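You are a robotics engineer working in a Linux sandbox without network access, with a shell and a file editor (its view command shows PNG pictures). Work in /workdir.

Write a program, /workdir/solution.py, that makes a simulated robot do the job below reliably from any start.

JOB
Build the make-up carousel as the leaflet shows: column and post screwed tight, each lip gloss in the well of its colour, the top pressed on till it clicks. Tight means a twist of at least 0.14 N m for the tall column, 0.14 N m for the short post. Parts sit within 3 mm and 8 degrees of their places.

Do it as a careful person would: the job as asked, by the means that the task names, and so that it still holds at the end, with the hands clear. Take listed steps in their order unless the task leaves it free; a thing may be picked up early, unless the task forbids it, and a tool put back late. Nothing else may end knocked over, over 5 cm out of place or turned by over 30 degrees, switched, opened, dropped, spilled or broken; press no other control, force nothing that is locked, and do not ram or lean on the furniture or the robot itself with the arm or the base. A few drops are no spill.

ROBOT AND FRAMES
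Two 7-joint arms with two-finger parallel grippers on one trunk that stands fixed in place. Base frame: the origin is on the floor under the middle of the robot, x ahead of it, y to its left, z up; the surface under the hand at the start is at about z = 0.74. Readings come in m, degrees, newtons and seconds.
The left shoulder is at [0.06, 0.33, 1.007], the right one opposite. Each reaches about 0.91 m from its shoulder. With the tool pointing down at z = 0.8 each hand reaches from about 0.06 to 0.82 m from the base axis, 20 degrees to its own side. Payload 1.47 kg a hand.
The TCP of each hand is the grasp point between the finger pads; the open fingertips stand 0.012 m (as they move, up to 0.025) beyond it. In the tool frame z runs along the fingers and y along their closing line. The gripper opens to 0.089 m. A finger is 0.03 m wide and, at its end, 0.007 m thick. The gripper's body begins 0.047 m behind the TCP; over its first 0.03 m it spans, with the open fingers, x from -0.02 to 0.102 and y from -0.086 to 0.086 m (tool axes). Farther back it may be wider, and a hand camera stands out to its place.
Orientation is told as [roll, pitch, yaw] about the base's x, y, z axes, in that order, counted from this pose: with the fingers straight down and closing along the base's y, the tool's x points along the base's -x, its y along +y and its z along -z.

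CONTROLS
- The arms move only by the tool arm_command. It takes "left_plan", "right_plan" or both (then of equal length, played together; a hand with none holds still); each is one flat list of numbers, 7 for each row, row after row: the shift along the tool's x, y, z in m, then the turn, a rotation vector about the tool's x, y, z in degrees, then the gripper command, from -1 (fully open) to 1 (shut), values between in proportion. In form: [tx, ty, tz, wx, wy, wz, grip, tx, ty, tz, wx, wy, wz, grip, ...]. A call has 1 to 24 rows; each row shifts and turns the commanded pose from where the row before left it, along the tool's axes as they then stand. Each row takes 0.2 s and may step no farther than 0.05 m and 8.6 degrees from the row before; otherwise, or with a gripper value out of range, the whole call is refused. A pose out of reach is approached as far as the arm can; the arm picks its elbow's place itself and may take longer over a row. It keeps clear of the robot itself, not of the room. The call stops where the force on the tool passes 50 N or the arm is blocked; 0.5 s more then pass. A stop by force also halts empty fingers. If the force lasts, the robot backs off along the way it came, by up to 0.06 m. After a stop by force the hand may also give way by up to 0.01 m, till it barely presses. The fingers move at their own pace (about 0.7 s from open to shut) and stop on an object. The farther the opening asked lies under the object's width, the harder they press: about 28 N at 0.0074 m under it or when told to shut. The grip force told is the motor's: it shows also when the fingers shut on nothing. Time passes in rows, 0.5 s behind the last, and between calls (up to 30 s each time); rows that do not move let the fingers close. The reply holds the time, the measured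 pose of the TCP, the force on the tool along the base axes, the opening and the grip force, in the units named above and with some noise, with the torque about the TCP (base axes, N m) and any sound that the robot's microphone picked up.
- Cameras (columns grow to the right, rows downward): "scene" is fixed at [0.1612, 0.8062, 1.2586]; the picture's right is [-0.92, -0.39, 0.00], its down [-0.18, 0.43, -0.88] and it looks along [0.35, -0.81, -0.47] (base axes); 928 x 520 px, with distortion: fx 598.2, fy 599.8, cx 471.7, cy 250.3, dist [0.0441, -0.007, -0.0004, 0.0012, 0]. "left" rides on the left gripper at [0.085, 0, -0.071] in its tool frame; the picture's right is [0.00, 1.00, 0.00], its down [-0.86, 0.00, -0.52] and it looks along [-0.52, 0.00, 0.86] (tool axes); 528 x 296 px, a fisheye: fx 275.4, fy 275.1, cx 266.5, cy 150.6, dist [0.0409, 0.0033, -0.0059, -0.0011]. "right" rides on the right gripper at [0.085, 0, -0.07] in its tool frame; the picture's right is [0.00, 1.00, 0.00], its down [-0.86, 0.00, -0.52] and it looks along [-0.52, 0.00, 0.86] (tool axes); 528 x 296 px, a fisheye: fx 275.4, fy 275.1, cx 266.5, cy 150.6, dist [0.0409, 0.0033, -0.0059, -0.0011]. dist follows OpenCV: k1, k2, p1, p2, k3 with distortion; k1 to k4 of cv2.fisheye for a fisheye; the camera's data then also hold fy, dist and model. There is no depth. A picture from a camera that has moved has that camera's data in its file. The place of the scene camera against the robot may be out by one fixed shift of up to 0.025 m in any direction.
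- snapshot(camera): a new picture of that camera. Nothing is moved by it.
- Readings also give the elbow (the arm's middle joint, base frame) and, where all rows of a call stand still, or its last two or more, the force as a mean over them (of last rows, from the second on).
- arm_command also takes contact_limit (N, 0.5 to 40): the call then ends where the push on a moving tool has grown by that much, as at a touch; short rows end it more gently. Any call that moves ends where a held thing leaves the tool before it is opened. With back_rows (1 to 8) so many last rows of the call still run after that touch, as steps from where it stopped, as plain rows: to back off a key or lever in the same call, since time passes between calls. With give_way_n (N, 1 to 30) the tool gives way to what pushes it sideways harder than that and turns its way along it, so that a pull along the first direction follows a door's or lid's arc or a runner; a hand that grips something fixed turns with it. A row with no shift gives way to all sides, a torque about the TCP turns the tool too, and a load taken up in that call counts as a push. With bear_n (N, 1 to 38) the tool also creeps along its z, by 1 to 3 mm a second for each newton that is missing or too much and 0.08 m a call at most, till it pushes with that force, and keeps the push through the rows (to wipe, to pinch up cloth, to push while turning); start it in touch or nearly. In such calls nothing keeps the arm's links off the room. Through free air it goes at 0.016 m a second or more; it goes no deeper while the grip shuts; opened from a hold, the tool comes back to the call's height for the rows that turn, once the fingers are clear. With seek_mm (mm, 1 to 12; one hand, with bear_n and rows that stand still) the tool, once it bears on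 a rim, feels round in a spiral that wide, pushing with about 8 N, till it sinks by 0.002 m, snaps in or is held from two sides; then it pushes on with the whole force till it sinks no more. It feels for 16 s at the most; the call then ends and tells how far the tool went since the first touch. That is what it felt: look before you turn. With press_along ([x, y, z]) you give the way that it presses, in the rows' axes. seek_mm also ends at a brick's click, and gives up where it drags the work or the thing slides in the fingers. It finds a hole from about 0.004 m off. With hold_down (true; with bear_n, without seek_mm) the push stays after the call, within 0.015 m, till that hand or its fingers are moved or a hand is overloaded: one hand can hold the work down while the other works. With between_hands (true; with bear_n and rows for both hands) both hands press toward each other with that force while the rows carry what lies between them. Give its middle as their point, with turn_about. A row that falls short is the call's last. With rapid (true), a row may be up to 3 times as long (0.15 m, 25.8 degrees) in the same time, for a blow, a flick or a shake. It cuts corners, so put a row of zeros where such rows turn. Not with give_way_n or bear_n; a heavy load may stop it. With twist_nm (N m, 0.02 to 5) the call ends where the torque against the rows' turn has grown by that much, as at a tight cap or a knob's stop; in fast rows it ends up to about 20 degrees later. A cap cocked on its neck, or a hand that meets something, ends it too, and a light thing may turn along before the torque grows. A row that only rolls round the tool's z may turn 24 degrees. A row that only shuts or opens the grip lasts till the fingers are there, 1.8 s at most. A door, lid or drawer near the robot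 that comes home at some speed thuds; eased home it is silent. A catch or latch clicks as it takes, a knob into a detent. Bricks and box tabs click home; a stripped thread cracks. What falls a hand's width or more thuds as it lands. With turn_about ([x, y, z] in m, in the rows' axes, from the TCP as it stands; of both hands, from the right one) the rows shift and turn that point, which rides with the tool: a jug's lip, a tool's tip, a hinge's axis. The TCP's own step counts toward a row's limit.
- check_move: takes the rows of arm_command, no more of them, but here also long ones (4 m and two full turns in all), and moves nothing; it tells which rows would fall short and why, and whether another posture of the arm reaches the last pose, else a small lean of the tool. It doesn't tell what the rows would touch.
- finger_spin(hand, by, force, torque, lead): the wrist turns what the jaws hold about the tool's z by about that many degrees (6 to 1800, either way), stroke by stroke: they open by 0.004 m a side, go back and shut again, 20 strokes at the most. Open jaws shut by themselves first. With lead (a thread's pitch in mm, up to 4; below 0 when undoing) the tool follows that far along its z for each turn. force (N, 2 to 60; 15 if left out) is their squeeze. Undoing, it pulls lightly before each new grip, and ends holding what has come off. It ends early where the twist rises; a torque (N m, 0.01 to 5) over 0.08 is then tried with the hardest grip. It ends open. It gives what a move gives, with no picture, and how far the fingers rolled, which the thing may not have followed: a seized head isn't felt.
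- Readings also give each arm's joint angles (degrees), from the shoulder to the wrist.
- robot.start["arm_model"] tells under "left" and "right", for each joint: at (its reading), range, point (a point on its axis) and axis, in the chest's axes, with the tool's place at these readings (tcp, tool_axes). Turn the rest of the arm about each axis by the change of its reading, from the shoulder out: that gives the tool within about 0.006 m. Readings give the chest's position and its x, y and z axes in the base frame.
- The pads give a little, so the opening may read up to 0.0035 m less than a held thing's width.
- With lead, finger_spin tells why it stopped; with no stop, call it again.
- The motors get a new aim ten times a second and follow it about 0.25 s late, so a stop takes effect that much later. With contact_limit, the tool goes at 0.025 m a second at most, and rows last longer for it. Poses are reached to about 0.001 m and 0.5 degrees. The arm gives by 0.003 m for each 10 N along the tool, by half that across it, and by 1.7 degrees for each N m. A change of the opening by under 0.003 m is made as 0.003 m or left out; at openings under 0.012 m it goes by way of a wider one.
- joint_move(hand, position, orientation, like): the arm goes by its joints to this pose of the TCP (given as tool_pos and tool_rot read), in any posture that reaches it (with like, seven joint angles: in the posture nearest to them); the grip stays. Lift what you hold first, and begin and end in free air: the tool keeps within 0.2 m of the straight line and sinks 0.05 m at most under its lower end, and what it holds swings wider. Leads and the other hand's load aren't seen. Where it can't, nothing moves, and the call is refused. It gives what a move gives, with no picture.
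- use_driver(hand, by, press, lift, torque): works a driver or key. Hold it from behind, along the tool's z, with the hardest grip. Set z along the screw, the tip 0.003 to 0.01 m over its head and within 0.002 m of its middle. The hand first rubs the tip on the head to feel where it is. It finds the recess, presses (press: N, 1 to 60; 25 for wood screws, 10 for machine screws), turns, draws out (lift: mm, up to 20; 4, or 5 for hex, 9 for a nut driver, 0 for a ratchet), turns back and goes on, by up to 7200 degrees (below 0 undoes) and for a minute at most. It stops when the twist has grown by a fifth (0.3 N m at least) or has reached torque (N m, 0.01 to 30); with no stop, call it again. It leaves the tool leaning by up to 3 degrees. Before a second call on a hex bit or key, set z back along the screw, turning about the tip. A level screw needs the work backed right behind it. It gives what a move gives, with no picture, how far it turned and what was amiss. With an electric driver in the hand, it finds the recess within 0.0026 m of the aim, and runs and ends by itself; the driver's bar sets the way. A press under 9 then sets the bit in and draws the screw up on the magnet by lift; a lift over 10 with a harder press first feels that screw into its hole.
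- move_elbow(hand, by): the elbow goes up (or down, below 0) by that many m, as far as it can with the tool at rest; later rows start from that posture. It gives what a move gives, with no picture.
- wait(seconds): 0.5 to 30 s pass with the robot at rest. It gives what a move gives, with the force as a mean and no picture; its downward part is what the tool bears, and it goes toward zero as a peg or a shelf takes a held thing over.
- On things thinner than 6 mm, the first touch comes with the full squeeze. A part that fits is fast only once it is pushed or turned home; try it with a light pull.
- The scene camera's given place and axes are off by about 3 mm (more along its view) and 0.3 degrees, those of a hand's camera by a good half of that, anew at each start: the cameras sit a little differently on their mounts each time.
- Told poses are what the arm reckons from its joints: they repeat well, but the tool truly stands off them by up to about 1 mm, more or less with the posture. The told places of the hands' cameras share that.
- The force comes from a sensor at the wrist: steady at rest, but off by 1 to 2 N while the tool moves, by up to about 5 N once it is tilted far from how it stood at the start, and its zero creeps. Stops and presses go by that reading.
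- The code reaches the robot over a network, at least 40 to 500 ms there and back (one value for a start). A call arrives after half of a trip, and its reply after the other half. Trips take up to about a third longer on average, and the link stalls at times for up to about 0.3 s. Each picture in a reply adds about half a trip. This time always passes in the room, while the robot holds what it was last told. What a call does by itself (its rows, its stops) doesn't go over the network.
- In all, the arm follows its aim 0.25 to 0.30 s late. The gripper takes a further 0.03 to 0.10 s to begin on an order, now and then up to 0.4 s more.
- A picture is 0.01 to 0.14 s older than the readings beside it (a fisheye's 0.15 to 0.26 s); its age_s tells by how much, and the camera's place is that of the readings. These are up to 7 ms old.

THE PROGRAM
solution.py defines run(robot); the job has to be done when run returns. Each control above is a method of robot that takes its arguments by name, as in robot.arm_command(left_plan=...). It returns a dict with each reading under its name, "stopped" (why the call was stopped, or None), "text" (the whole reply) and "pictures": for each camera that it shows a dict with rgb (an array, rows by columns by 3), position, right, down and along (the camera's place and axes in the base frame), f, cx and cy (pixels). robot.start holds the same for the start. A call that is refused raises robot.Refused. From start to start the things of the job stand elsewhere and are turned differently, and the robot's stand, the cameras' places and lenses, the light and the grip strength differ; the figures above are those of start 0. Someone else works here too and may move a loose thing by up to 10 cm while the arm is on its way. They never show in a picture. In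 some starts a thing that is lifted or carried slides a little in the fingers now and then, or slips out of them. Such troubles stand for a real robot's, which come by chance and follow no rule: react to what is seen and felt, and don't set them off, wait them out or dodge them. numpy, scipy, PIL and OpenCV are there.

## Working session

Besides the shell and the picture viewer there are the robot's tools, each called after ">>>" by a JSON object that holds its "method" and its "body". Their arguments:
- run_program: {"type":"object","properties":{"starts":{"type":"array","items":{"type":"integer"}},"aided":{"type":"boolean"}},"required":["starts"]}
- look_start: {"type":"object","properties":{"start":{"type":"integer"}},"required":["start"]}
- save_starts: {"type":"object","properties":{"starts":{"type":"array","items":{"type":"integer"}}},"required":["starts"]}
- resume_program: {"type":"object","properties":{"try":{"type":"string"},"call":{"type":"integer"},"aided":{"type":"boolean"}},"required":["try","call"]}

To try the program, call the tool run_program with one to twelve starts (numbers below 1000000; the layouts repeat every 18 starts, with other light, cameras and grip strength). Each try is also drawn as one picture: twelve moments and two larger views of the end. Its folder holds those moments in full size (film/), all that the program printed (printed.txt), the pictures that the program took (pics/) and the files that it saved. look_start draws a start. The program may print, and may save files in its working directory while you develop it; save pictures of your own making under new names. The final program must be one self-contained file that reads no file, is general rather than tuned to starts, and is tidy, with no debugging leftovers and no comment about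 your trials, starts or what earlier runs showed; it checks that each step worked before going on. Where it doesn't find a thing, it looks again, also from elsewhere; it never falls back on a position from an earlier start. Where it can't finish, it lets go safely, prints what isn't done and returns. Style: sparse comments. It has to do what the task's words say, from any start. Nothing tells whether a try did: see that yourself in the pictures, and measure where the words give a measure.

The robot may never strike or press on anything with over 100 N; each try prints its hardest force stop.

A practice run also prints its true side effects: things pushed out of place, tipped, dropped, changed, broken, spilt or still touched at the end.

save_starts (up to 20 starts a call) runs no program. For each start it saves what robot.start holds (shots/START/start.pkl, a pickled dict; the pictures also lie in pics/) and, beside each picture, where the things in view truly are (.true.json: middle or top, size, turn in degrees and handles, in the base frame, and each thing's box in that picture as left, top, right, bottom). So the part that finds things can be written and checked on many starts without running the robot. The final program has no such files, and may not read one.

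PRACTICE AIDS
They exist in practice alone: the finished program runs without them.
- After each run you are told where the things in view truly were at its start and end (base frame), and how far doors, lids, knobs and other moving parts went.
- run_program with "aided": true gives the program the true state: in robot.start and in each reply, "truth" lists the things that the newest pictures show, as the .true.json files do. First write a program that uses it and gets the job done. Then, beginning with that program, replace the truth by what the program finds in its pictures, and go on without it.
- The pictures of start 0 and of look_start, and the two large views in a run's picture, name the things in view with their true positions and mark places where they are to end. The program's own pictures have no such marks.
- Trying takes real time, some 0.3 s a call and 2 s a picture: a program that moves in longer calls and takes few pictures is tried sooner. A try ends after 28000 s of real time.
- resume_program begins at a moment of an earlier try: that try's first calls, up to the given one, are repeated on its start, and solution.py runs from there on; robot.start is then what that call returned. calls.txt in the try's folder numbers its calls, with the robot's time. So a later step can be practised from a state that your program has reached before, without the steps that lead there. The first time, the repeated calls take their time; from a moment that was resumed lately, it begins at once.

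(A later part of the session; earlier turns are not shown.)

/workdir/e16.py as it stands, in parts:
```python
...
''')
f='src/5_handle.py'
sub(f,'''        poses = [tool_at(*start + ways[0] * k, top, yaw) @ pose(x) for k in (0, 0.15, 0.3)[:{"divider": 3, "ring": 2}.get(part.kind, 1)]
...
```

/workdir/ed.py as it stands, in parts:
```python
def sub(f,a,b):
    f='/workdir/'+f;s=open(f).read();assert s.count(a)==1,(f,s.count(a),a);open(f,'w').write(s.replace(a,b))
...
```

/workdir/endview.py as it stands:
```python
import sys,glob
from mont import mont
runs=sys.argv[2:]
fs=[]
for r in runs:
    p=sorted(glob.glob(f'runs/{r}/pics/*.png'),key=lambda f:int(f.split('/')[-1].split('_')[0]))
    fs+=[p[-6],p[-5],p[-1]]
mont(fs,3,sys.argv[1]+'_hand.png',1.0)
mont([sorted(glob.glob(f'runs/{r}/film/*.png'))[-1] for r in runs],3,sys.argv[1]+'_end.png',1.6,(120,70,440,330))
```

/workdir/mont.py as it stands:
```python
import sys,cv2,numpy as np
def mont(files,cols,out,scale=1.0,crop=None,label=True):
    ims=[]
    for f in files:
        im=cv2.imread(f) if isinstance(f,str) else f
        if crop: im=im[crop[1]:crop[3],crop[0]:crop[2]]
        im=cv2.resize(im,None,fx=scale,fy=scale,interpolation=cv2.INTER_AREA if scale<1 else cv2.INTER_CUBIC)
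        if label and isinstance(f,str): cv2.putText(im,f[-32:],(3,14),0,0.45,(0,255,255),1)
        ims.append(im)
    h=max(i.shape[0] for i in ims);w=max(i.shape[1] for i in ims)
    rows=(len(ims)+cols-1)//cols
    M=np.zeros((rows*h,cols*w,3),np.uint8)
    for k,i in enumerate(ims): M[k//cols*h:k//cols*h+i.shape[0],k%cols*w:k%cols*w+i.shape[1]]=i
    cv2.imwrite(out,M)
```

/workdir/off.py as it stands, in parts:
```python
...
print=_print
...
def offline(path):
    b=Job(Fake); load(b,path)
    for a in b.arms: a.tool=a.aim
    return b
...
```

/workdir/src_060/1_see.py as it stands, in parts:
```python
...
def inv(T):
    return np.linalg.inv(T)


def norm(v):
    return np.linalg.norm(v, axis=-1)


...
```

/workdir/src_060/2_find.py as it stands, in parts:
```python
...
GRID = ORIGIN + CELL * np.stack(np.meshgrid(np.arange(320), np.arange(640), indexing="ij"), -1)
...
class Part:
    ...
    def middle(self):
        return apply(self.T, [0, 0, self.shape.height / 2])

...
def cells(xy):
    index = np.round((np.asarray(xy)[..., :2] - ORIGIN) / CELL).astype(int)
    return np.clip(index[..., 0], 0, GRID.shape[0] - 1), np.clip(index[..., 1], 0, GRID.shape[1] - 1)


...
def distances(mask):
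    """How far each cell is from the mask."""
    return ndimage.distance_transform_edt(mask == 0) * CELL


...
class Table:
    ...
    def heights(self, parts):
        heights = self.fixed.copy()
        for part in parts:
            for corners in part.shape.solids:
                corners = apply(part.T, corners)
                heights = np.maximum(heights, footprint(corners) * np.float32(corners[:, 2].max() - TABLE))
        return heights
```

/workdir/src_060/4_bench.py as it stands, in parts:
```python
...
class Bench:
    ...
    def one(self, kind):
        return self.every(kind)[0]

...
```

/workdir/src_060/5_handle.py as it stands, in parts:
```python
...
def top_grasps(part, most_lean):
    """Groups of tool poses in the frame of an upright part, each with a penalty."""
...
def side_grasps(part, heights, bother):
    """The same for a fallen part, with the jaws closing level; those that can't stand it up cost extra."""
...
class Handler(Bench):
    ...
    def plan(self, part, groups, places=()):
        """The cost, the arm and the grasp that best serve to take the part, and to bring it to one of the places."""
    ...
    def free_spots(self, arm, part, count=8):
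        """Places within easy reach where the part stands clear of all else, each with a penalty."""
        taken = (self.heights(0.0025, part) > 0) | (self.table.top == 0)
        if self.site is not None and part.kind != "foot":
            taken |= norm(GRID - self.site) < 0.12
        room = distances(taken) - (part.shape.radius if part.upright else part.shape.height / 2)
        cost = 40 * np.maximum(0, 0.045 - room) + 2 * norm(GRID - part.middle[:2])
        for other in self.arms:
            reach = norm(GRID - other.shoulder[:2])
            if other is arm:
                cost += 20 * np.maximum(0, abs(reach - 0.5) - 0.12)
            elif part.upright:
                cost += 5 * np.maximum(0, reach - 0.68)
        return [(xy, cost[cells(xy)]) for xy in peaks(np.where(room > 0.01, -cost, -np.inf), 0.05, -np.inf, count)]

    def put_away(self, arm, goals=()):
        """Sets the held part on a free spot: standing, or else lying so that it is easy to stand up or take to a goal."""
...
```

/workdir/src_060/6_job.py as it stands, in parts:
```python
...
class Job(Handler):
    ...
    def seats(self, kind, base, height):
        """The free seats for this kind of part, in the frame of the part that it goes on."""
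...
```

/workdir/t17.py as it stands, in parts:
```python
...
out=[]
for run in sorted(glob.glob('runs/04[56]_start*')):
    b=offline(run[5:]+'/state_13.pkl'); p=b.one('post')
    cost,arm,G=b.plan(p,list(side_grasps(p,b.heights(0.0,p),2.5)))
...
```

```bash
cd /workdir && cat src/6_job.py; cat runs/060_start245/printed.txt
```

```text
# ---------------------------------------------------------------- the job

# The leaflet's steps: a part, what it goes on, and in mm the height of its seat there and how far
# over the seat it first meets something and its close fit begins.
STEPS = (("ring", "foot", 16, 50, 37), ("large deck", "foot", 25, 41, 28.5), ("column", "large deck", 29.4, 12, 12),
         *[("divider", "large deck", 3.6, 14, 10)] * 4, *[("pot", "large deck", 3.6, 8, 8)] * 4,
         ("ring", "column", 66, 50, 37), ("small deck", "column", 75, 41, 28), ("post", "small deck", 29, 12, 12),
         *[(colour, "small deck", 3.6, 13, 13) for colour in GLOSSES], ("top", "post", 56, 7.5, 7.5))
SEARCH = [(0, 0), (0, 0), *ring_of(1.3, 6), *ring_of(2.6, 12)]
# How far each kind has to be from the carousel's axis, and the trouble of moving it away.
CLEARANCES = {"large deck": (0.085, 4), "small deck": (0.11, 2), "pot": (0.11, 1), "column": (0.11, 50),
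              "divider": (0.11, 50), **dict.fromkeys(("ring", "post", "top") + GLOSSES, (0.12, 1))}
TWIST, PITCH, PRESS, HOVER = 0.22, 1.25, 40, 0.03


class Job(Handler):
    def choose_site(self):
        """A place for the carousel that both arms reach and that takes the least clearing."""
        reach = np.max([norm(GRID - arm.shoulder[:2]) for arm in self.arms], 0)
        cost = np.interp(reach, (0.6, 0.618, 0.625, 0.66, 0.67), (0, 0.5, 5, 7, 50)) + norm(GRID - self.one("foot").middle[:2])
        inland = distances(1 - self.table.top)
        cost += 50 * (inland < 0.09) + 8 * np.maximum(0, 0.15 - inland) + 50 * (distances(self.table.fixed) < 0.11)
        for part in self.every(*CLEARANCES):
            gap, trouble = CLEARANCES[part.kind]
            spare = distances(footprint(part.corners)) - gap
            cost += np.where(spare < 0.004, trouble, 0.3 * np.maximum(0, 1 - spare / 0.02))
        self.site = cheapest(cost)
        trace("site", None, None, None, f"{self.site * 1e3} {cost.min():.1f}")

    def clear_site(self):
        for part in self.every(*CLEARANCES):
            if part.on is None and distances(footprint(part.corners))[cells(self.site)] < CLEARANCES[part.kind][0] - 0.006:
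                self.shift(part)

    def place_foot(self, foot):
        self.choose_site()
        self.clear_site()
        if norm(foot.middle[:2] - self.site) > 0.005:
            place = pose(*self.site, TABLE)
            arm = self.fetch(foot, [place], 16)
            self.set_down(arm, self.best_place(arm, [place @ turn for turn in turns(foot)]))
            self.sight(foot, self.look_from(arm, arm.aim))

    def arrange(self):
        """Sees to it that the carousel stands within reach and with room round it."""
        foot = self.one("foot")
        if any(part.on for part in self.parts):
            self.site = foot.middle[:2]
        elif self.site is None or norm(foot.middle[:2] - self.site) > 0.01:
            self.place_foot(foot)
        self.clear_site()

    def seats(self, kind, base, height):
        """The free seats for this kind of part, in the frame of the part that it goes on."""
        radius, yaws = 0, (0,)
        if kind in GLOSSES:
            radius, yaws = WELL_R, (90 * base.wells.index(kind),)
        elif kind in ("divider", "pot"):
            radius, yaws = (SLOT_R, range(0, 360, 90)) if kind == "divider" else (SEAT_R, range(45, 360, 90))
        seats = [pose(yaw=yaw) @ pose(radius * MM, 0, height * MM) for yaw in yaws]
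        return [seat for seat in seats
                if all(norm((base.T @ seat - other.T)[:3, 3]) > 0.015 for other in self.every(kind) if other.on is base)]

    def enter(self, arm, goal, lead, entry):
        """Lowers the held part till it has entered its close fit, feeling about for it if need be."""
        home = goal[2, 3]
        arm.line(moved(goal, z=arm.aim[2, 3] - home), 0.005)
        if not arm.lower(home + lead + 0.007, 0.003, 6):
            trace("early", None, None, None, f"{dif(goal, arm.tool)} {arm.force}")
            return False
        if lead > entry + 0.005:
            arm.settle(moved(goal, z=lead + 0.007), 0.001)
            if not arm.lower(home + entry + 0.006, 0.002, 4):
                trace("lead", None, None, None, f"{dif(goal, arm.tool)}")
                return False
        too_high = 0
        for x, y in SEARCH:
            arm.settle(moved(goal, x * MM, y * MM, entry + 0.006))
            arm.lower(home + entry - 0.005, 0.0007, 4)
            trace("try", None, None, None, f"{x:.1f} {y:.1f} at{(inv(goal) @ arm.tool)[:2, 3] * 1e3} z{dif(goal, arm.tool)[2]:.1f} F{arm.force} {'HIT' if arm.stopped else ''}")
            if arm.tool[2, 3] < home + entry - 0.0035:
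                return True
            too_high += arm.tool[2, 3] > home + entry + 0.004
            if too_high > 2:
                break
        return False

    def lower_home(self, arm, home):
        arm.lower(home - (0.03 if arm.held.kind == "divider" else 0.007), 0.0015, 6)
        trace("home", None, None, None, f"{1e3 * (arm.tool[2, 3] - home):.1f} F{arm.force} {'HIT' if arm.stopped else ''}")
        return bool(arm.stopped) and arm.tool[2, 3] < home + 0.0045

    def spin(self, arm, by, **options):
        arm.note(self.robot.finger_spin(hand=arm.name, by=by, force=30, lead=np.sign(by) * PITCH, **options))
        arm.aim, arm.grip = arm.tool, jaws(arm.opening)
        trace("spin", None, None, None, f"{1e3 * arm.tool[2, 3]:.1f} {arm.reply['text'][arm.reply['text'].find('fingers rolled'):]!r}")
        if re.search(r"(on|hold) nothing", arm.reply["text"]):
            raise arm.loss()
        return abs(float(re.search(r"fingers rolled: (\S+)", arm.reply["text"])[1]))

    def screw_home(self, arm, home):
        """Screws the part in till it is tight, and out again if it gets tight too early or never."""
        arm.lower(home - 0.002, 0.0007, 4)
        trace("thread", None, None, None, f"{1e3 * (arm.tool[2, 3] - home):.1f} F{arm.force} {'HIT' if arm.stopped else ''}")
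        turn = 0
        while turn < 2400:
            turn += max(90, self.spin(arm, 900, torque=TWIST))
            if "torque asked for" in arm.reply["text"]:
                if turn > 1100:
                    return True
                break
        self.spin(arm, -min(turn + 180, 1800))
        arm.set_opening(0)
        return False

    def press_home(self, arm, home):
        """Presses harder and harder till a click is heard."""
        while arm.aim[2, 3] > home - 0.035:
            arm.line(moved(arm.aim, z=-0.002), 0.0007)
            trace("press", None, None, None, f"{1e3 * (arm.tool[2, 3] - home):.1f} F{arm.force} {arm.stopped} {arm.reply.get('heard')}")
            if "snap" in arm.reply["text"] or "click" in arm.reply["text"]:
                arm.line(moved(arm.aim, z=0.0003 * max(0, arm.force[2] - 3)), 0.001)
                return True
            if arm.force[2] > PRESS or arm.stopped:
                break
        return False

    def install(self, kind, onto, height, lead, entry):
        self.arrange()
        base, lead, entry = self.one(onto), lead * MM, entry * MM
        seats, lean = self.seats(kind, base, height), 24 if kind in GLOSSES + ("pot", "divider") else 0
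        loose = sorted((part for part in self.every(kind) if part.on is None), key=lambda part: norm(part.middle[:2] - self.site))
        part = min(loose if kind == "ring" else loose[::-1], key=lambda part: part.upright)
        arm = self.fetch(part, [base.T @ seat for seat in seats], lean)
        seat = inv(base.T) @ self.best_place(arm, [base.T @ seat @ turn for seat in seats for turn in turns(part)])
        above = moved(base.T @ seat @ inv(arm.hold), z=lead + HOVER)
        if kind in DECKS:
            aside = [above @ pose(-0.02, side * (part.shape.radius + 0.06)) for side in (1, -1)]
            self.hover(arm, min(aside, key=lambda T: arm.wrist(T)[0]))
        else:
            self.travel(arm, above)
        self.sight(base, self.check_hold(arm))
        goal = base.T @ seat @ inv(arm.hold)
        if kind in DECKS:
            self.travel(arm, moved(goal, z=lead + HOVER))
        else:
            arm.line(moved(arm.aim, z=max(0, goal[2, 3] + lead + 0.012 - arm.aim[2, 3])), 0.005)
        drive_home = {"column": self.screw_home, "post": self.screw_home, "top": self.press_home}.get(kind, self.lower_home)
        if not (self.enter(arm, goal, lead, entry) and drive_home(arm, goal[2, 3])):
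            arm.line(moved(arm.aim, z=goal[2, 3] + lead + 0.015 - arm.aim[2, 3]), 0.002, contact_limit=7)
            raise Trouble(f"the {part} didn't go home")
        self.release(arm, base.T @ seat)
        part.on = base
        if drive_home == self.lower_home:
            self.confirm(part, arm)

    def seated(self, part, view):
        """Whether the view shows a mounted part in its seat, which may have turned with its deck."""
        seen, places = self.measure(part, view.without([part.on], colour=part.kind)), [part.middle]
        if part.on.kind in DECKS and (base := self.measure(part.on, view)):
            places.append(apply(base.T @ inv(part.on.T), part.middle))
        trace("confirm", None, None, None, f"{part} {seen and 1e3 * norm(seen.middle - places)}")
        return bool(seen) and norm(seen.middle - places).min() < 0.0045

    def confirm(self, part, arm):
        """Makes sure that a part that only rests in its seat is seen there from two sides."""
        first, agreed = arm.aim @ pose(y=0.025 * (part.kind == "divider")), 0
        close_ups = (self.look_from(arm, T) for T in (first, *arm.rolled(first)))
        for view in itertools.chain(close_ups, self.look_around(part.middle)):
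            agreed += self.seated(part, view)
            if agreed == 2:
                return
        part.on = None
        raise self.doubt(part)

    def recover(self):
        """Empties the hands and finds whatever has gone astray."""
        for arm in self.arms:
            part = arm.held
            if part and arm.gripping:
                self.update(part, arm.tool @ arm.hold)
                self.put_away(arm)
            elif part:
                arm.held, part.T = None, pose(*(arm.tool @ arm.hold)[:2, 3], TABLE)
                self.doubted.append(part)
        while self.doubted:
            self.search(self.doubted[-1])
            self.doubted.pop()

    def persist(self, action, *args):
        for attempts_left in reversed(range(14)):
            try:
                self.recover()
                return action(*args)
            except (Trouble, self.robot.Refused) as trouble:
                if not attempts_left:
                    raise
                print(f"Trying again: {trouble}.")
                halt(self)

    def prepare(self):
        missing = self.survey()
        if missing:
            raise Trouble(f"not found: {', '.join(missing)}")
        for arm, kind in zip(self.arms[::-1], DECKS[::-1]):
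            self.persist(self.calibrate, arm, self.one(kind))

    def pending(self):
        """The steps that are still to do."""
        mounted = [(part.kind, part.on.kind) for part in self.parts if part.on]
        return [step for k, step in enumerate(STEPS) if STEPS[:k + 1].count(step) > mounted.count(step[:2])]

    def advance(self):
        for step in self.pending()[:1]:
            self.install(*step)

    def build(self):
        while self.pending():
            self.persist(self.advance)
            save(self, len(STEPS) - len(self.pending()))

    def finish(self):
        """Lets go of everything and takes the hands away."""
        for arm in self.arms:
            with contextlib.suppress(Trouble, self.robot.Refused):
                if arm.held and arm.gripping:
                    self.put_away(arm)
            with contextlib.suppress(Trouble, self.robot.Refused):
                arm.held = None
                arm.set_opening(0.089)
                self.drive(arm, self.parking(arm))


def run(robot):
    job = Job(robot)
    try:
        job.prepare()
        job.build()
        print("The carousel is built.")
    except (Trouble, robot.Refused) as trouble:
        print(f"Stopped, as {trouble}. Not fitted: {', '.join(step[0] for step in job.pending())}.")
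    job.finish()
Trying again: the ring isn't where it should be.
Trying again: the divider didn't go home.
Trying again: the divider isn't where it should be.
Trying again: the pot has slid in the fingers.
Trying again: the pot slipped out of the fingers.
Trying again: the pot is nowhere to be seen.
Trying again: the pot is nowhere to be seen.
Trying again: the pot is nowhere to be seen.
Trying again: the pot is nowhere to be seen.
Trying again: the pot is nowhere to be seen.
Trying again: the pot is nowhere to be seen.
Trying again: the pot is nowhere to be seen.
Trying again: the pot is nowhere to be seen.
Trying again: the pot is nowhere to be seen.
Trying again: the pot is nowhere to be seen.
Trying again: the pot is nowhere to be seen.
Stopped, as the pot is nowhere to be seen. Not fitted: pot, ring, small deck, post, red, orange, brown, purple, top.
```

```bash
cd /workdir && python3 endview.py v/e060 060_start222 060_start224 060_start227 060_start230 060_start245 060_start248
```

```text
(no output)
```

View /workdir/v/e060_end.png

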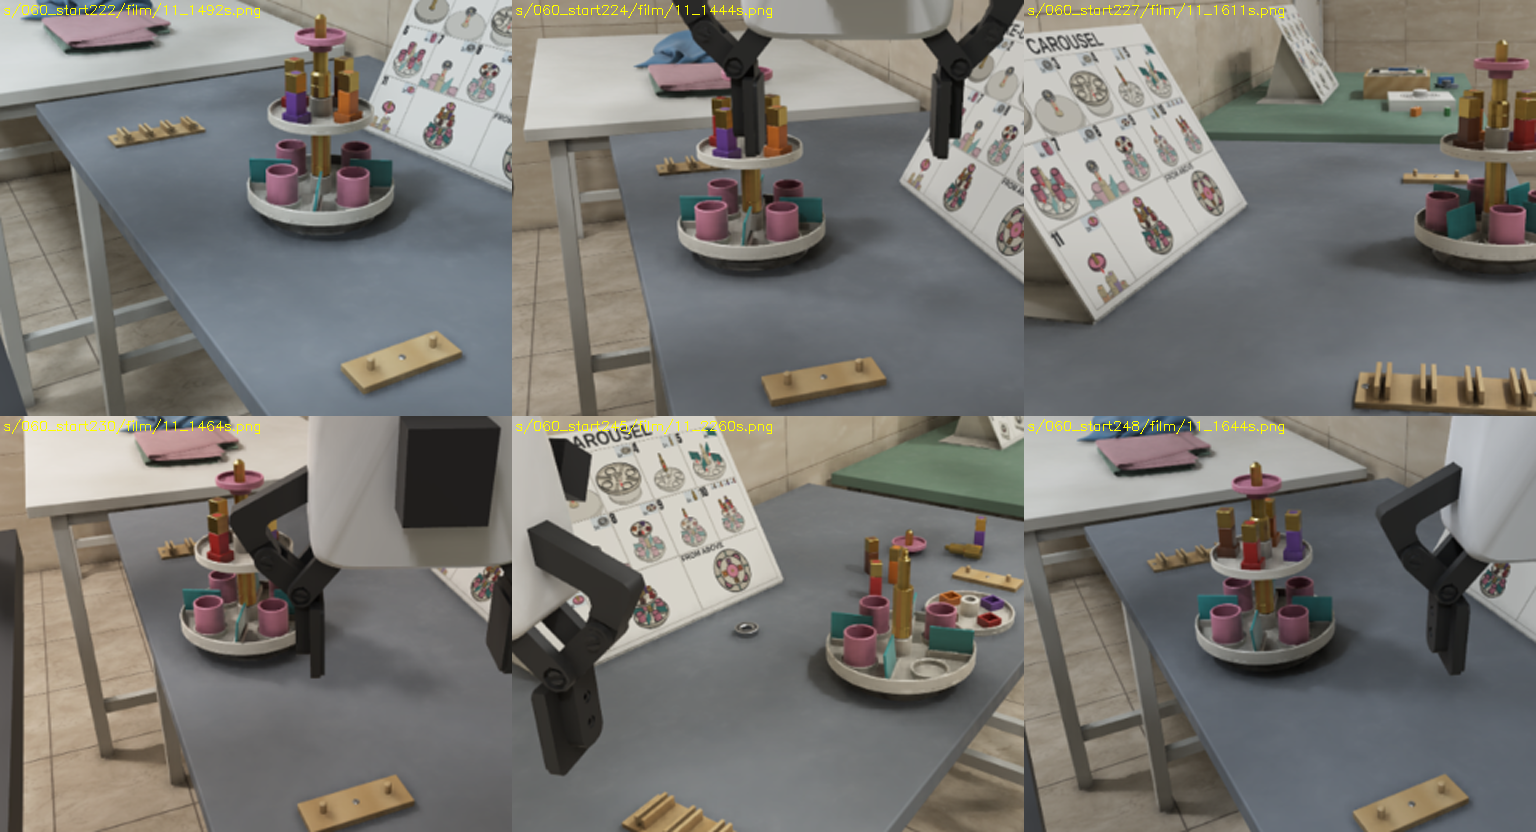

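View /workdir/v/e060_hand.png

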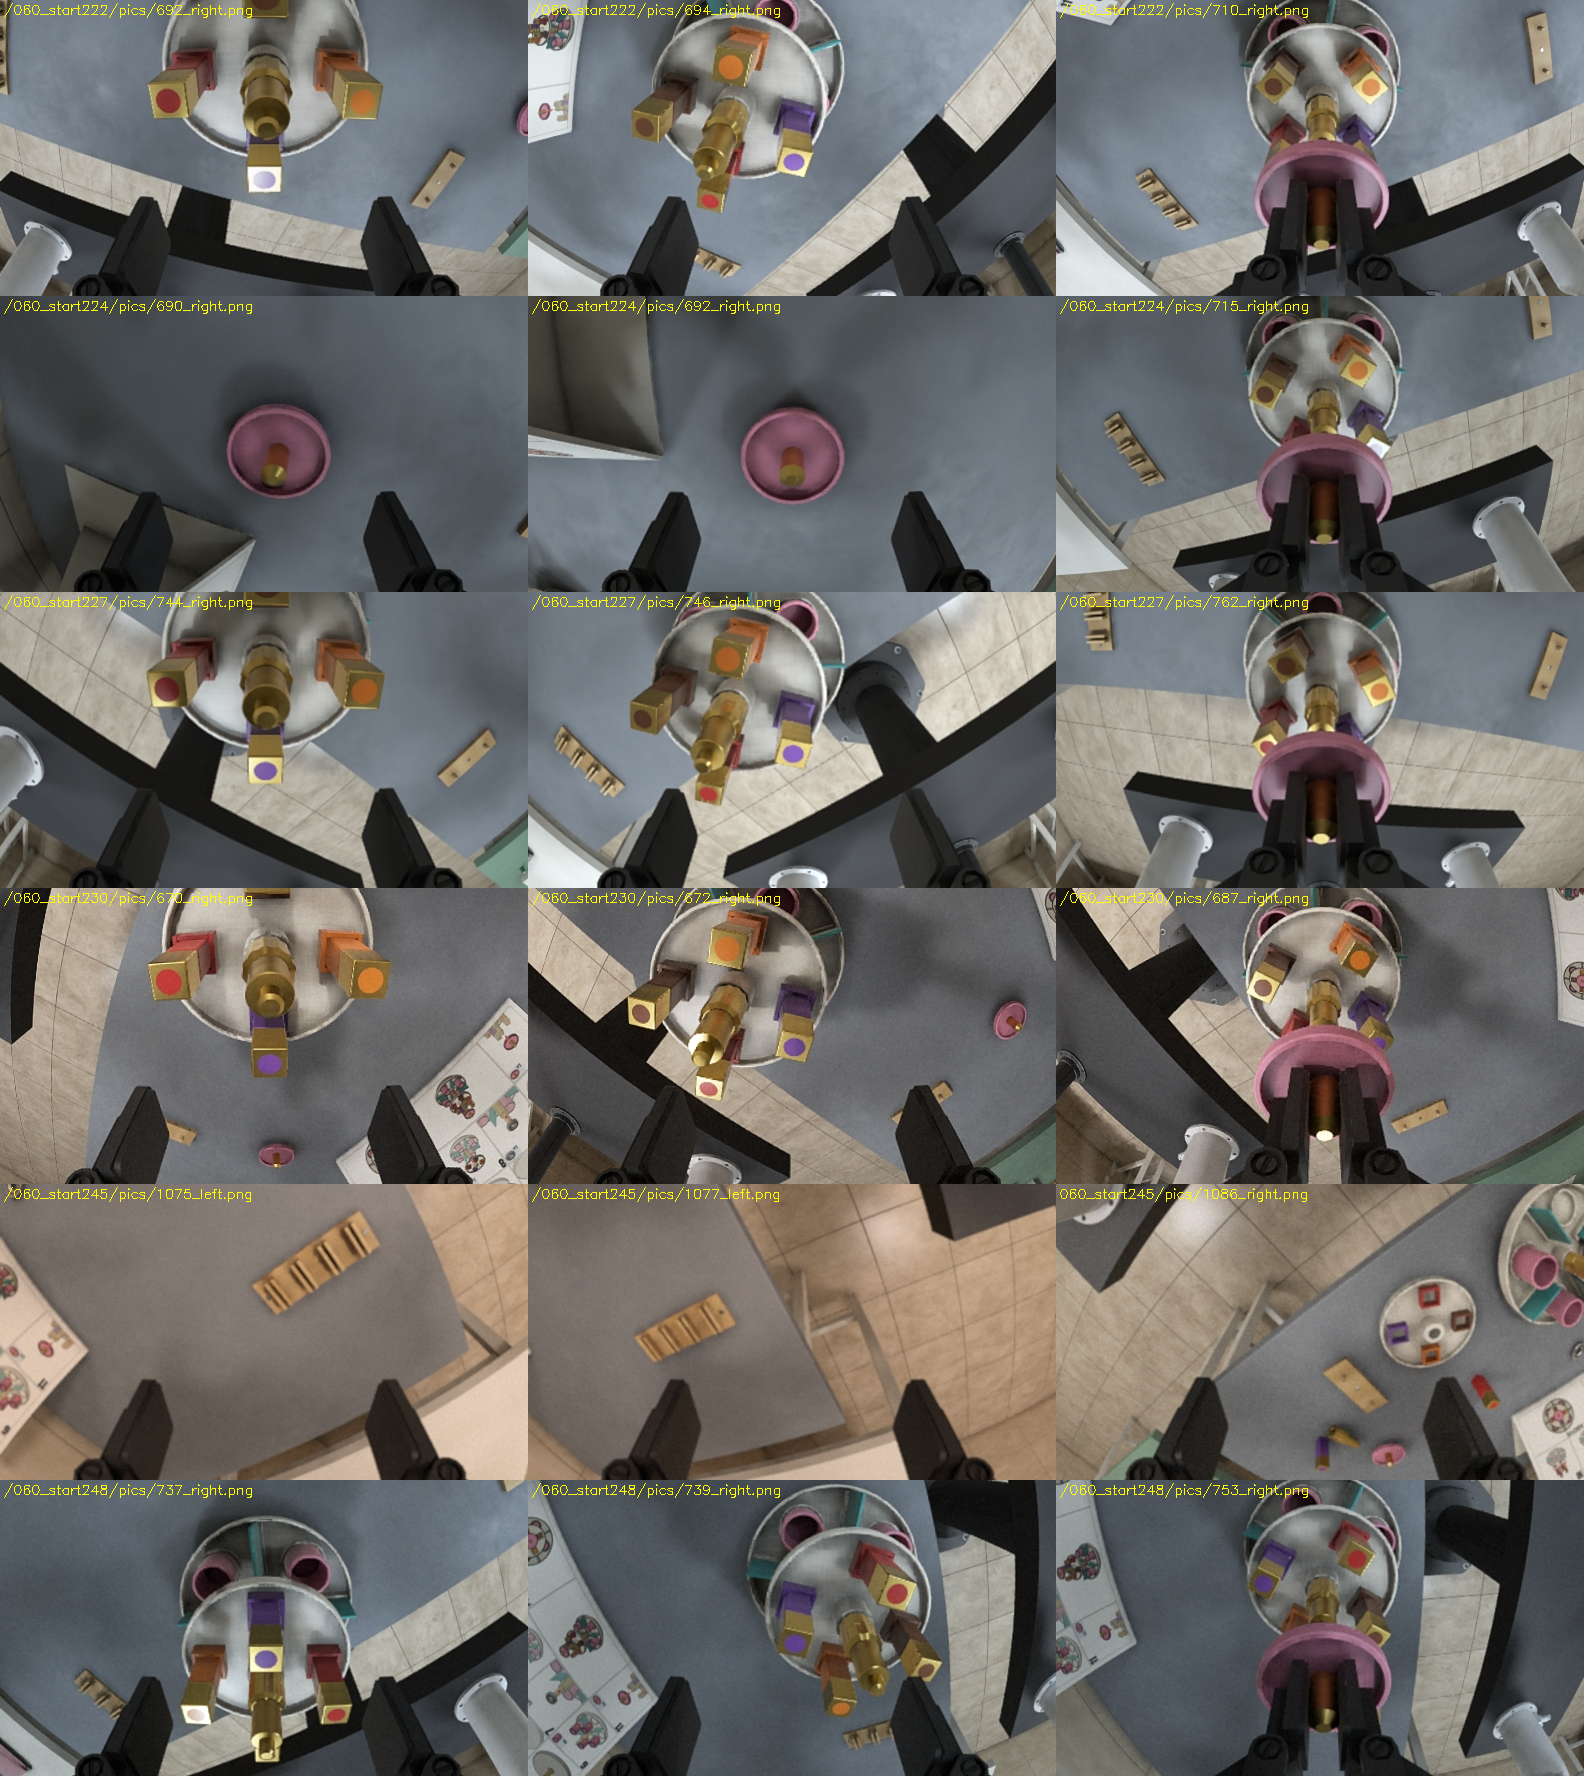

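```bash
cd /workdir && cat src/3_arm.py src/4_bench.py
```

```text
# ---------------------------------------------------------------- the arms

class Trouble(Exception):
    """Something went wrong that a new attempt may mend."""


def tool_at(x, y, z, yaw, lean=0.0):
    """A tool pose; lean tips the wrist toward the camera's side."""
    return pose(x, y, z, pitch=-lean, yaw=yaw) @ pose(pitch=180)


def tilt_of(T):
    """The level rotation vector that takes straight down to the tool's axis."""
    axis = np.cross(-UP, T[:3, 2])
    return axis / (norm(axis) + 1e-12) * np.radians(between(-UP, T[:3, 2]))


def difference(a, b):
    """The shift and the rotation vector from pose a to pose b, in the base frame."""
    return np.r_[b[:3, 3] - a[:3, 3], Rotation.from_matrix(b[:3, :3] @ a[:3, :3].T).as_rotvec()]


def apart(a, b):
    return norm(difference(a, b) * [1, 1, 1, .05, .05, .05])


def nearest(poses, T):
    return int(np.argmin([apart(other, T) for other in poses]))


def changed(T, change):
    out = twist(change) @ pose(*-T[:3, 3]) @ T
    return moved(out, *T[:3, 3])


def jaws(opening):
    return float(np.clip((0.0448 - opening) / 0.0455, -1, 1))


class Arm:
    def __init__(self, robot, name):
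        self.robot, self.name, self.side = robot, name, 1 if name == "left" else -1
        self.shoulder = np.array([0.06, 0.33 * self.side, 1.007])
        self.grip, self.width = -1.0, 0.0
        self.held = self.hold = None
        self.note(robot.start)
        self.aim, self.eye = self.tool, Eye(robot.start["pictures"][name], self.tool)

    def note(self, reply):
        read = lambda key: np.array(reply[f"{self.name}_{key}"])
        self.tool = pose(*read("tool_pos"), *read("tool_rot")) @ pose(pitch=180)
        self.opening, self.force, self.joints = float(read("opening")), read("wrist_force"), read("joint angles")
        self.reply = reply
        self.stopped = reply.get("stopped") or ("out of reach" if "out of reach" in reply["text"] else None)

    @property
    def gripping(self):
        return self.opening > self.width - 0.002

    def loss(self):
        self.width = np.inf
        return Trouble(f"the {self.held} slipped out of the fingers")

    def outline(self):
        """Points all over the hand and its load."""
        if self.held:
            return np.vstack([hand_points(round(self.opening, 3), 0.015), apply(self.hold, self.held.shape.points)])
        return np.vstack([hand_points(round(self.opening, 3), 0.015), hand_points(0.089, 0.015)])

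    def wrist(self, T):
        """For a pose: the arm's stretch, the last joint's turn from its stop, and roughly the wrist's bend."""
        back = apply(inv(T), self.shoulder) + [0, 0, 0.2467]
        line = np.array([-back[2], norm(back[:2]) - 0.076])
        forearm = np.arccos(np.clip((line @ line + 0.35 ** 2 - 0.297 ** 2) / (0.7 * norm(line)), -1, 1))
        return norm(line), self.side * bearing(back) % 360, bearing(line) - np.degrees(forearm)

    def spin(self, T):
        """The tool's turn about the vertical, unwrapped to lie within the last joint's range."""
        yaw = bearing(-Rotation.from_rotvec(-tilt_of(T)).apply(T[:3, 0]))
        rough = bearing(T[:3, 3] - self.shoulder) + self.side * self.wrist(T)[1]
        return rough + wrap(yaw - rough)

    def rolled(self, T):
        """Two poses turned about the tool's axis, in which the camera looks from other sides."""
        return [T @ pose(yaw=-self.side * turn) for turn in (75, -75, 150, -150) if 20 < self.wrist(T)[1] + turn < 340][:2]

    def rows(self, poses):
        rows = []
        for a, b in zip([self.aim] + poses, poses):
            step = inv(a) @ b
            rows += [*step[:3, 3], *Rotation.from_matrix(step[:3, :3]).as_rotvec(degrees=True), self.grip]
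        return {f"{self.name}_plan": [float(value) for value in rows]}

    def play(self, poses, rest=0, **options):
        """Goes through the poses, one a row, and tells whether it got to the last."""
        poses = list(poses) or [self.aim]
        poses += poses[-1:] * rest
        for chunk in np.array_split(np.arange(len(poses)), -(-len(poses) // 24)):
            chunk = [poses[i] for i in chunk]
            self.note(self.robot.arm_command(**self.rows(chunk), **options))
            if self.stopped and "on the row's line" in self.stopped:
                way = [changed(a, difference(a, b) * k / 20) for a, b in zip([self.aim] + chunk, chunk) for k in range(21)]
                self.aim = way[nearest(way, self.tool)]
            else:
                self.aim = self.tool if self.stopped or "bear_n" in options else chunk[-1]
            if self.held and (not self.gripping or "left the tool" in self.reply["text"]):
                trace("slip", None, None, None, f"{self.opening} {self.width} {self.stopped} {vec(self.tool)}")
                raise self.loss()
            if self.stopped:
                return False
        return True

    def line(self, goal, step=0.02, **options):
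        change = difference(self.aim, goal)
        count = int(max(norm(change[:3]) / step, np.degrees(norm(change[3:])) / 6)) + 1
        return self.play([changed(self.aim, change * (k + 1) / count) for k in range(count)], **options)

    def swing(self, goal):
        """Goes by the joints into the posture with the elbow up and the shoulder leaning forward."""
        angles = Rotation.from_matrix(goal[:3, :3] @ DOWN).as_euler("xyz", degrees=True)
        like = [-bearing(goal[:3, 3] - self.shoulder) - 15 * self.side, 20, 15 * self.side, 100, 0, 70,
                self.wrist(goal)[1] - 180]
        try:
            self.note(self.robot.joint_move(hand=self.name, position=goal[:3, 3].tolist(), orientation=angles.tolist(),
                                            like=[float(angle) for angle in like]))
            self.aim = self.tool if self.stopped else goal
        except self.robot.Refused:
            pass

    def settle(self, goal, within=0.0004):
        """Brings the held part's base to its place for this pose, making up for the joints' sticking."""
        self.line(goal, 0.005)
        for _ in range(5):
            miss = (goal @ self.hold - self.tool @ self.hold)[:3, 3]
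            if norm(miss[:2]) < within and abs(miss[2]) < 0.0015:
                break
            aim = moved(self.aim, *0.7 * miss)
            self.play([moved(aim, z=0.003), aim])

    def lower(self, z, step, limit):
        """Goes straight down till the TCP is at z, and tells whether it got there without a touch."""
        return self.line(moved(self.aim, z=z - self.tool[2, 3]), step, contact_limit=limit)

    def touch_down(self, z):
        """Goes down to a light touch, which is due with the TCP at about z."""
        self.lower(z + 0.007, 0.003, 6)
        self.lower(z - 0.03, 0.001, 3)

    def set_opening(self, opening):
        self.grip = jaws(opening) if opening else 1.0
        self.play([])

    def look(self):
        picture = self.robot.snapshot(camera=self.name)["pictures"][self.name]
        view = View(picture, self.eye, self.opening)
        self.tool = view.tool
        return view


# ---------------------------------------------------------------- looking and moving about

COUNTS = {"large deck": 1, "foot": 1, "small deck": 1, "column": 1, "top": 1, "pot": 4,
          **dict.fromkeys(GLOSSES, 1), "post": 1, "ring": 2, "divider": 4}
LOOKOUTS = {"left": ((.40, .08, 0), (.60, .04, -10), (.62, .34, 12), (.40, .36, 25)),
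            "right": ((.40, -.42, -35), (.62, -.42, -22), (.62, -.16, 0), (.40, -.14, 0))}
STRETCH = 0.632


class Bench:
    def __init__(self, robot):
        self.robot, self.arms = robot, [Arm(robot, "left"), Arm(robot, "right")]
        self.parts, self.doubted, self.maps = [], [], {}
        self.table = self.active = self.site = None

    def every(self, *kinds):
        return [part for part in self.parts if part.kind in kinds]

    def one(self, kind):
        return self.every(kind)[0]

    def heights(self, margin, *without):
        if self.table is None:
            return BARE
        parts = [part for part in self.parts if part not in without + tuple(arm.held for arm in self.arms)]
        state = b"".join(part.T.tobytes() for part in parts)
        if self.maps.get(margin, [None])[0] != state:
            self.maps[margin] = state, cv2.dilate(self.table.heights(parts), disc(margin))
        return self.maps[margin][1]

    def update(self, part, T):
        """Gives a part a new pose and takes along what stands on it."""
        for other in self.parts:
            if other.on is part:
                self.update(other, T @ inv(part.T) @ other.T)
        part.T = T

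    def route(self, arm, goal):
        """A way to the goal that keeps the hand and its load just clear of all things."""
        start, s = arm.aim, np.linspace(0, 1, 121)[:, None]
        ends = [np.r_[T[:3, 3], arm.spin(T), tilt_of(T)] for T in (start, goal)]
        way = ends[0] * (1 - s) + ends[1] * s
        make = lambda row: changed(tool_at(*row[:4]), np.r_[0, 0, 0, row[4:]])
        heights = np.maximum(self.heights(0.015) + 0.02 * bool(arm.held), 0.055 * (norm((goal - start)[:2, 3]) > 0.08))
        floor = way[:, 2] + rise([make(row) for row in way], arm.outline(), heights) + 0.015
        effort = lambda d: np.maximum(norm(d[..., :3] * [1, 1, 1.5]) / 0.032, (abs(d[..., 3]) + np.degrees(norm(d[..., 4:]))) / 8)
        if arm.held:
            floor[[0, -1]] = np.maximum(floor, way[:, 2])[[0, -1]]
            way[:, 2] = way[:, 2].min()
        way[:, 2] = np.maximum(way[:, 2], (floor - 0.025 * effort(ends[1] - ends[0]) * abs(s - s.T)).max(1))
        way = np.vstack([ends[0], way, ends[1]])
        spent = np.r_[0, np.cumsum(effort(np.diff(way, axis=0)) + 1e-9)]
        calls = int(spent[-1] / 19) + 1
        count = int(spent[-1] / calls) + 3
        pace = np.cumsum(np.tile(np.minimum(1, np.minimum(np.arange(count), np.arange(count)[::-1]) / 2 + 0.5), calls))
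        way = np.array([np.interp(pace / pace[-1] * spent[-1], spent, column) for column in way.T]).T
        return [[make(row) for row in leg] for leg in np.split(way, calls)]

    def travel(self, arm, goal):
        for other in self.arms:
            if other is not arm and norm((other.aim - self.parking(other))[:3, 3]) > 0.01:
                self.drive(other, self.parking(other))
        self.active = arm
        if not arm.held and abs(arm.joints[2]) > 65 and norm((goal - arm.aim)[:3, 3]) > 0.08:
            self.unwind(arm)
        self.drive(arm, goal)

    def unwind(self, arm):
        """Gets the arm out of a posture in which its shoulder would run into a stop."""
        high = tool_at(0.5, 0.4 * arm.side, 1.1, 135 * arm.side)
        if not all(arm.play(leg) for leg in self.route(arm, high)):
            arm.line(moved(arm.aim, z=max(0, high[2, 3] - arm.aim[2, 3])))
        arm.swing(high)
        trace("unwind", None, None, None, f"{arm.name} {arm.joints}")

    @staticmethod
    def parking(arm):
        return tool_at(0.42, 0.66 * arm.side, 1.05, 110 * arm.side)

    def drive(self, arm, goal):
        for _ in range(3):
            legs = self.route(arm, goal)
            if all(arm.play(leg, rest=2 * (leg is legs[-1])) for leg in legs):
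                if norm(difference(arm.tool, goal) * [1, 1, .5, .08, .08, .08]) < 0.0018:
                    return
                arm.aim = arm.tool
                if norm(difference(arm.tool, goal)) < 0.02 and arm.line(goal, rest=2):
                    return
            else:
                trace("blocked", None, None, None, f"{arm.stopped} {vec(arm.tool)} {vec(goal)}")
                way = sum(legs, [])
                back = way[nearest(way, arm.tool)::-1][:10]
                if arm.line(back[0]):
                    arm.play(back)
                self.unwind(arm)
        raise Trouble(f"the {arm.name} arm didn't get there")

    def hover(self, arm, T):
        """Goes to a pose, or as near over it as there is room."""
        self.travel(arm, moved(T, z=max(0, rise([T], arm.outline(), self.heights(0.015))[0] + 0.02)))

    def look_from(self, arm, T):
        arm.grip = -1.0
        self.hover(arm, T)
        return arm.look()

    def overview(self, shift=0.0):
        views = []
        for arm in self.arms:
            for x, y, yaw in LOOKOUTS[arm.name]:
                views.append(self.look_from(arm, tool_at(x - shift, y + shift * arm.side, 0.98, yaw + 800 * shift * arm.side)))
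            if arm.eye.table_colour is None:
                arm.eye.table_colour = np.median(np.vstack([view.table_pixels() for view in views[-4:]]), 0)
        return views

    def nearest_arm(self, point):
        return min(self.arms, key=lambda arm: norm(point[:2] - arm.shoulder[:2]))

    def look_around(self, point):
        arm = self.nearest_arm(point)
        out = (point - arm.shoulder)[:2]
        x, y = arm.shoulder[:2] + out * np.clip(norm(out), 0.35, 0.62) / norm(out)
        for turn in (60, 180, 300):
            yield self.look_from(arm, tool_at(x, y, TABLE + 0.17, bearing(out) + arm.side * turn))

    def spot(self, part, views):
        """The best match for a part in these views, wherever and however it rests."""
        others = [other for other in self.parts if other is not part and other not in self.doubted]
        if part.on:
            found = [examine(part.kind, moved(part.T, *xy - part.T[:2, 3]), (0,), views)
                     for xy in candidates(part.kind, views, part.T[2, 3] - TABLE)]
        else:
            found = detect(part.kind, [view.without(others) for view in views], others, fallen=True)[:1]
            if not (found and found[0].score > 0.7):
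                found += detect_askew(part.kind, views, others, self.table, self.heights(0.012, part))
        trace("spot", None, None, None, f"{part} {[(round(float(p.score), 2), vec(p.T)) for p in found[:3]]}")
        return [seen for seen in found if seen.sure and any(norm(seen.middle - arm.shoulder) < 0.91 for arm in self.arms)]

    def adopt(self, part, found):
        """Takes over the best of the matches; a mounted part moves with all that is under it."""
        seen, bottom = max(found, key=lambda seen: seen.score), part
        while bottom.on:
            bottom = bottom.on
        self.update(bottom, moved(bottom.T, *(seen.T - part.T)[:3, 3]))
        self.update(part, seen.T)
        part.shape, part.wells = seen.shape, seen.wells

    def review(self, point, views):
        """Brings the poses of the parts round a point up to date."""
        for part in self.parts:
            loose = not part.on and not any(other.on is part for other in self.parts)
            if (loose or part.kind in DECKS) and part not in self.doubted and norm((part.middle - point)[:2]) < 0.13:
                seen = self.measure(part, *views)
                if seen or loose:
                    self.adopt(part, [seen] if seen else self.spot(part, views) or [part])

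    def search(self, part):
        """Looks for a part round its last place, then all over the table."""
        views = list(self.look_around(part.middle))
        self.review(part.middle, views)
        found = self.spot(part, views)
        for shift in (0.0, 0.05):
            if not any(seen.score > SURE[part.kind] + 0.15 - 3 * shift for seen in found):
                afar = max(self.spot(part, self.overview(shift)), key=lambda seen: seen.score, default=None)
                if afar:
                    found += self.spot(part, list(self.look_around(afar.middle)))
                    if not found and afar.score > SURE[part.kind] + 0.25:
                        found = [afar]
        if not found:
            raise Trouble(f"the {part} is nowhere to be seen")
        self.adopt(part, found)

    def doubt(self, part, why="isn't where it should be"):
        self.doubted.append(part)
        return Trouble(f"the {part} {why}")

    def survey(self):
        for arm in self.arms:
            arm.line(moved(arm.aim, z=max(0, 1.05 - arm.aim[2, 3])))
            arm.swing(self.parking(arm))
        views = []
        for shift in (0.0, 0.05):
            views += self.overview(shift)
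            found, missing = [], []
            for kind, count in COUNTS.items():
                seen = rack_guess(views) if kind == "divider" else detect(kind, views, found)
                seen = [part for part in seen[:count] if part.sure]
                found += seen
                missing += [kind] * (count - len(seen))
            if not missing:
                break
        self.parts, self.table = found, Table(views, found)
        return missing

    def unhidden(self, view, part):
        """The view without whatever may hide the part."""
        return view.without([other for other in self.parts if other is not part and other is not part.on], part.middle[2])

    def measure(self, part, *views):
        """The part as the views show it, if it stands about where it should."""
        views = [self.unhidden(view, part) for view in views]
        yaws = (0,) if part.upright else range(-12, 13, 4)
        if part.kind in GLOSSES and part.upright and not part.on:
            yaws = range(-42, 45, 6)
        seen = max((examine(part.kind, part.T, yaws, views, span, part.wells) for span in (0.003, 0.012)),
                   key=lambda seen: seen.score)
        over = seen.T @ pose(z=part.shape.height, roll=180)
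        if part.kind == "pot" and mouth(over, views) > mouth(seen.T, views) + 1:
            seen.T = over
        trace("sight", views[0], seen.shape, seen.T, f"{part} {seen.score:.2f} {dif(part.T, seen.T)}")
        return seen if seen.score > 0.8 * SURE[part.kind] else None

    def sight(self, part, *views):
        seen = self.measure(part, *views)
        if not seen:
            raise self.doubt(part)
        self.adopt(part, [seen])

    def calibrate(self, arm, deck):
        """Finds the camera's true place on the hand by turning it over a deck."""
        poses = [tool_at(*deck.T[:2, 3], TABLE + 0.085, bearing(deck.middle - arm.shoulder) + arm.side * turn)
                 for turn in (50, 170, 290)]
        views = [self.unhidden(self.look_from(arm, T), deck) for T in poses]
        seen = [examine(deck.kind, deck.T, (0,), [view], wells=deck.wells) for view in views]
        if any(not part.sure or norm(part.middle - seen[0].middle) > 0.012 for part in seen):
            raise self.doubt(deck)
        middle = np.mean([part.middle for part in seen], 0)
        error = np.mean([(part.middle - middle) @ view.camera[:3, :3] for view, part in zip(views, seen)], 0)
        arm.eye.mount = arm.eye.mount @ pose(*-error)
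        deck.T, _ = fit(deck.shape, moved(seen[-1].T, *middle - seen[-1].middle), views, (3, 3, .3, .15, .15, 3),
                        reaches=(5, 3, 2, 1.5, 1.5), eye=arm.eye)
        trace("cal", views[0], deck.shape, deck.T, f"{arm.name} {vec(arm.eye.mount)}")
```

```bash
cd /workdir && cat off.py ed.py; grep -n "left the tool" runs/060_start245/calls.txt | cut -c1-300; ls runs/060_start245; head -5 runs/060_start245/calls.txt | cut -c1-300
```

```text
"""offline job from a saved state"""
import glob,json
exec(''.join(open(f).read() for f in sorted(glob.glob('/workdir/src/[1-9]_*.py')))+open('/workdir/dev.py').read())
print=_print
def trace(*a): pass
class Fake:
    start=pickle.load(open('/workdir/shots/0/start.pkl','rb'))
    class Refused(Exception): pass
def offline(path):
    b=Job(Fake); load(b,path)
    for a in b.arms: a.tool=a.aim
    return b
def pics(run): return sorted(glob.glob(f'/workdir/runs/{run}/pics/*.png'),key=lambda f:int(f.split('/')[-1].split('_')[0]))[3:]
def view_of(b,f,opening=.0888):
    d=json.load(open(f[:-4]+'.json'));d['rgb']=cv2.imread(f)[:,:,::-1]
    return View(d,b.arms['right' in f.split('/')[-1]].eye,opening)
def hmap(b):
    H=b.table.heights(b.parts);im=cv2.applyColorMap(np.uint8(np.clip(np.sqrt(H/.25),0,1)*255),cv2.COLORMAP_TURBO);im[b.table.top==0]//=2;return im[::-1,::-1].copy()
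def sub(f,a,b):
    f='/workdir/'+f;s=open(f).read();assert s.count(a)==1,(f,s.count(a),a);open(f,'w').write(s.replace(a,b))
def cut(f,a,b,new):
    f='/workdir/'+f;s=open(f).read();i=s.index(a);j=s.index(b,i+1) if b else len(s);open(f,'w').write(s[:i]+new+s[j:])
calls.txt
film
film.png
pics
printed.txt
solution.py
1 1.0 s arm_command
2 3.8 s joint_move
3 4.6 s arm_command
4 7.5 s joint_move
5 12.8 s arm_command
```

```bash
cd /workdir && cat > t18.py <<'EOF'
import sys
exec(open('off.py').read().replace('/workdir/src/','/workdir/'+sys.argv[1]+'/'))
for run in sorted(glob.glob('runs/04[56]_start*')):
    b=offline(run[5:]+'/state_13.pkl'); p=b.one('post')
    inland=distances(1-b.table.top)
    n=int(run.split('start')[1])%18
    line=f'{n:2d} site{inland[cells(b.site)]*1e3:4.0f} post{inland[cells(p.middle[:2])]*1e3:4.0f}:'
    for bother in (2.5,8,8):
        if p.upright: break
        groups=list(side_grasps(p,b.heights(0.0,p),bother))
        cost,arm,G=b.plan(p,groups)
        if arm is None: line+=' drag'; break
        out=[]
        b.set_down=lambda arm,T: out.append(T)
        arm.held,arm.hold,arm.width,arm.opening=p,inv(G),0.0245,0.0245
        b.put_away(arm)
        arm.held=None; d=norm((out[0]-p.T)[:2,3]); p.T=out[0]
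        line+=f' c{cost:.1f} {"up" if p.upright else "lie"} in{inland[cells(p.middle[:2])]*1e3:.0f} d{d*1e3:.0f} |'
    if p.upright:
        base=b.one('small deck')
        line+=' then %.1f'%b.plan(p,top_grasps(p,0),[base.T@s for s in b.seats('post',base,29)])[0]
    print(line,flush=True)
EOF
python3 - <<'EOF'
import sys; sys.path.insert(0,'/workdir')
from ed import *
sub('src/5_handle.py','''        cost = 40 * np.maximum(0, 0.045 - room) + 2 * norm(GRID - part.middle[:2])
''','''        inland = distances(1 - self.table.top)
        cost = 40 * np.maximum(0, 0.045 - room) + 25 * np.maximum(0, 0.15 - inland) + 2 * norm(GRID - part.middle[:2])
''')
sub('src/5_handle.py','"""Places within easy reach where the part stands clear of all else, each with a penalty."""','"""Places within easy reach where the part stands clear of all else and of the edge, each with a penalty."""')
EOF
nproc; (python3 t18.py src_060 > v/t18a.txt 2>&1 &) ; python3 t18.py src > v/t18b.txt 2>&1; sleep 5; cat v/t18a.txt; echo; cat v/t18b.txt
```

```text
2
13 site 242 post 312: c6.4 lie in295 d54 | c1.9 up in295 d32 | then 0.5
14 site 145 post 138: drag
15 site  90 post 180: c2.6 up in270 d131 | then 0.5
16 site  88 post 198: c4.7 lie in198 d32 | c2.2 up in198 d32 | then 0.5
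17 site 148 post 128: c4.0 lie in128 d20 | c1.6 up in128 d32 | then 0.5
 0 site 202 post 240: then 0.5
 1 site  88 post 140: c4.4 lie in140 d44 | c1.9 up in140 d32 | then 0.5
 2 site 192 post 332: c4.8 lie in340 d63 | c2.2 up in338 d18 | then 0.5
 3 site  92 post 385: c5.5 lie in198 d173 | c2.2 up in198 d32 | then 0.5
 4 site 152 post 170: c1.8 up in145 d10 | then 0.5
 5 site  90 post 125: c2.0 up in125 d14 | then 0.5
 6 site 242 post 410: c5.2 lie in345 d125 | c2.2 up in295 d60 | then 0.5
 7 site 110 post 285: c5.4 lie in230 d74 | c2.1 up in230 d32 | then 0.5
 8 site 155 post 234: c2.5 up in328 d146 | then 0.5
 9 site 108 post 103: c1.7 up in103 d32 | then 0.5
10 site 158 post 312: then 0.5
11 site 138 post 230: c7.7 lie in130 d71 | c1.7 up in130 d32 | then 0.5
12 site 128 post 338: c4.8 lie in295 d32 | c2.2 up in295 d32 | then 0.5

13 site 242 post 312: c6.4 lie in295 d54 | c1.9 up in295 d32 | then 0.5
14 site 145 post 138: drag
15 site  90 post 180: c2.6 up in270 d131 | then 0.5
16 site  88 post 198: c4.7 lie in198 d32 | c2.2 up in198 d32 | then 0.5
17 site 148 post 128: c4.0 lie in150 d13 | c1.7 up in150 d32 | then 0.5
 0 site 202 post 240: then 0.5
 1 site  88 post 140: c4.4 lie in150 d43 | c2.0 up in150 d32 | then 0.5
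 2 site 192 post 332: c4.8 lie in340 d63 | c2.2 up in338 d18 | then 0.5
 3 site  92 post 385: c5.5 lie in198 d173 | c2.2 up in198 d32 | then 0.5
 4 site 152 post 170: c1.8 up in150 d6 | then 0.5
 5 site  90 post 125: c2.0 up in150 d32 | then 0.5
 6 site 242 post 410: c5.2 lie in345 d125 | c2.2 up in295 d60 | then 0.5
 7 site 110 post 285: c5.4 lie in230 d74 | c2.1 up in230 d32 | then 0.5
 8 site 155 post 234: c2.5 up in328 d146 | then 0.5
 9 site 108 post 103: c1.7 up in150 d177 | then 0.5
10 site 158 post 312: then 0.5
11 site 138 post 230: c7.7 lie in148 d83 | c1.8 up in148 d32 | then 0.5
12 site 128 post 338: c4.8 lie in295 d32 | c2.2 up in295 d32 | then 0.5
```

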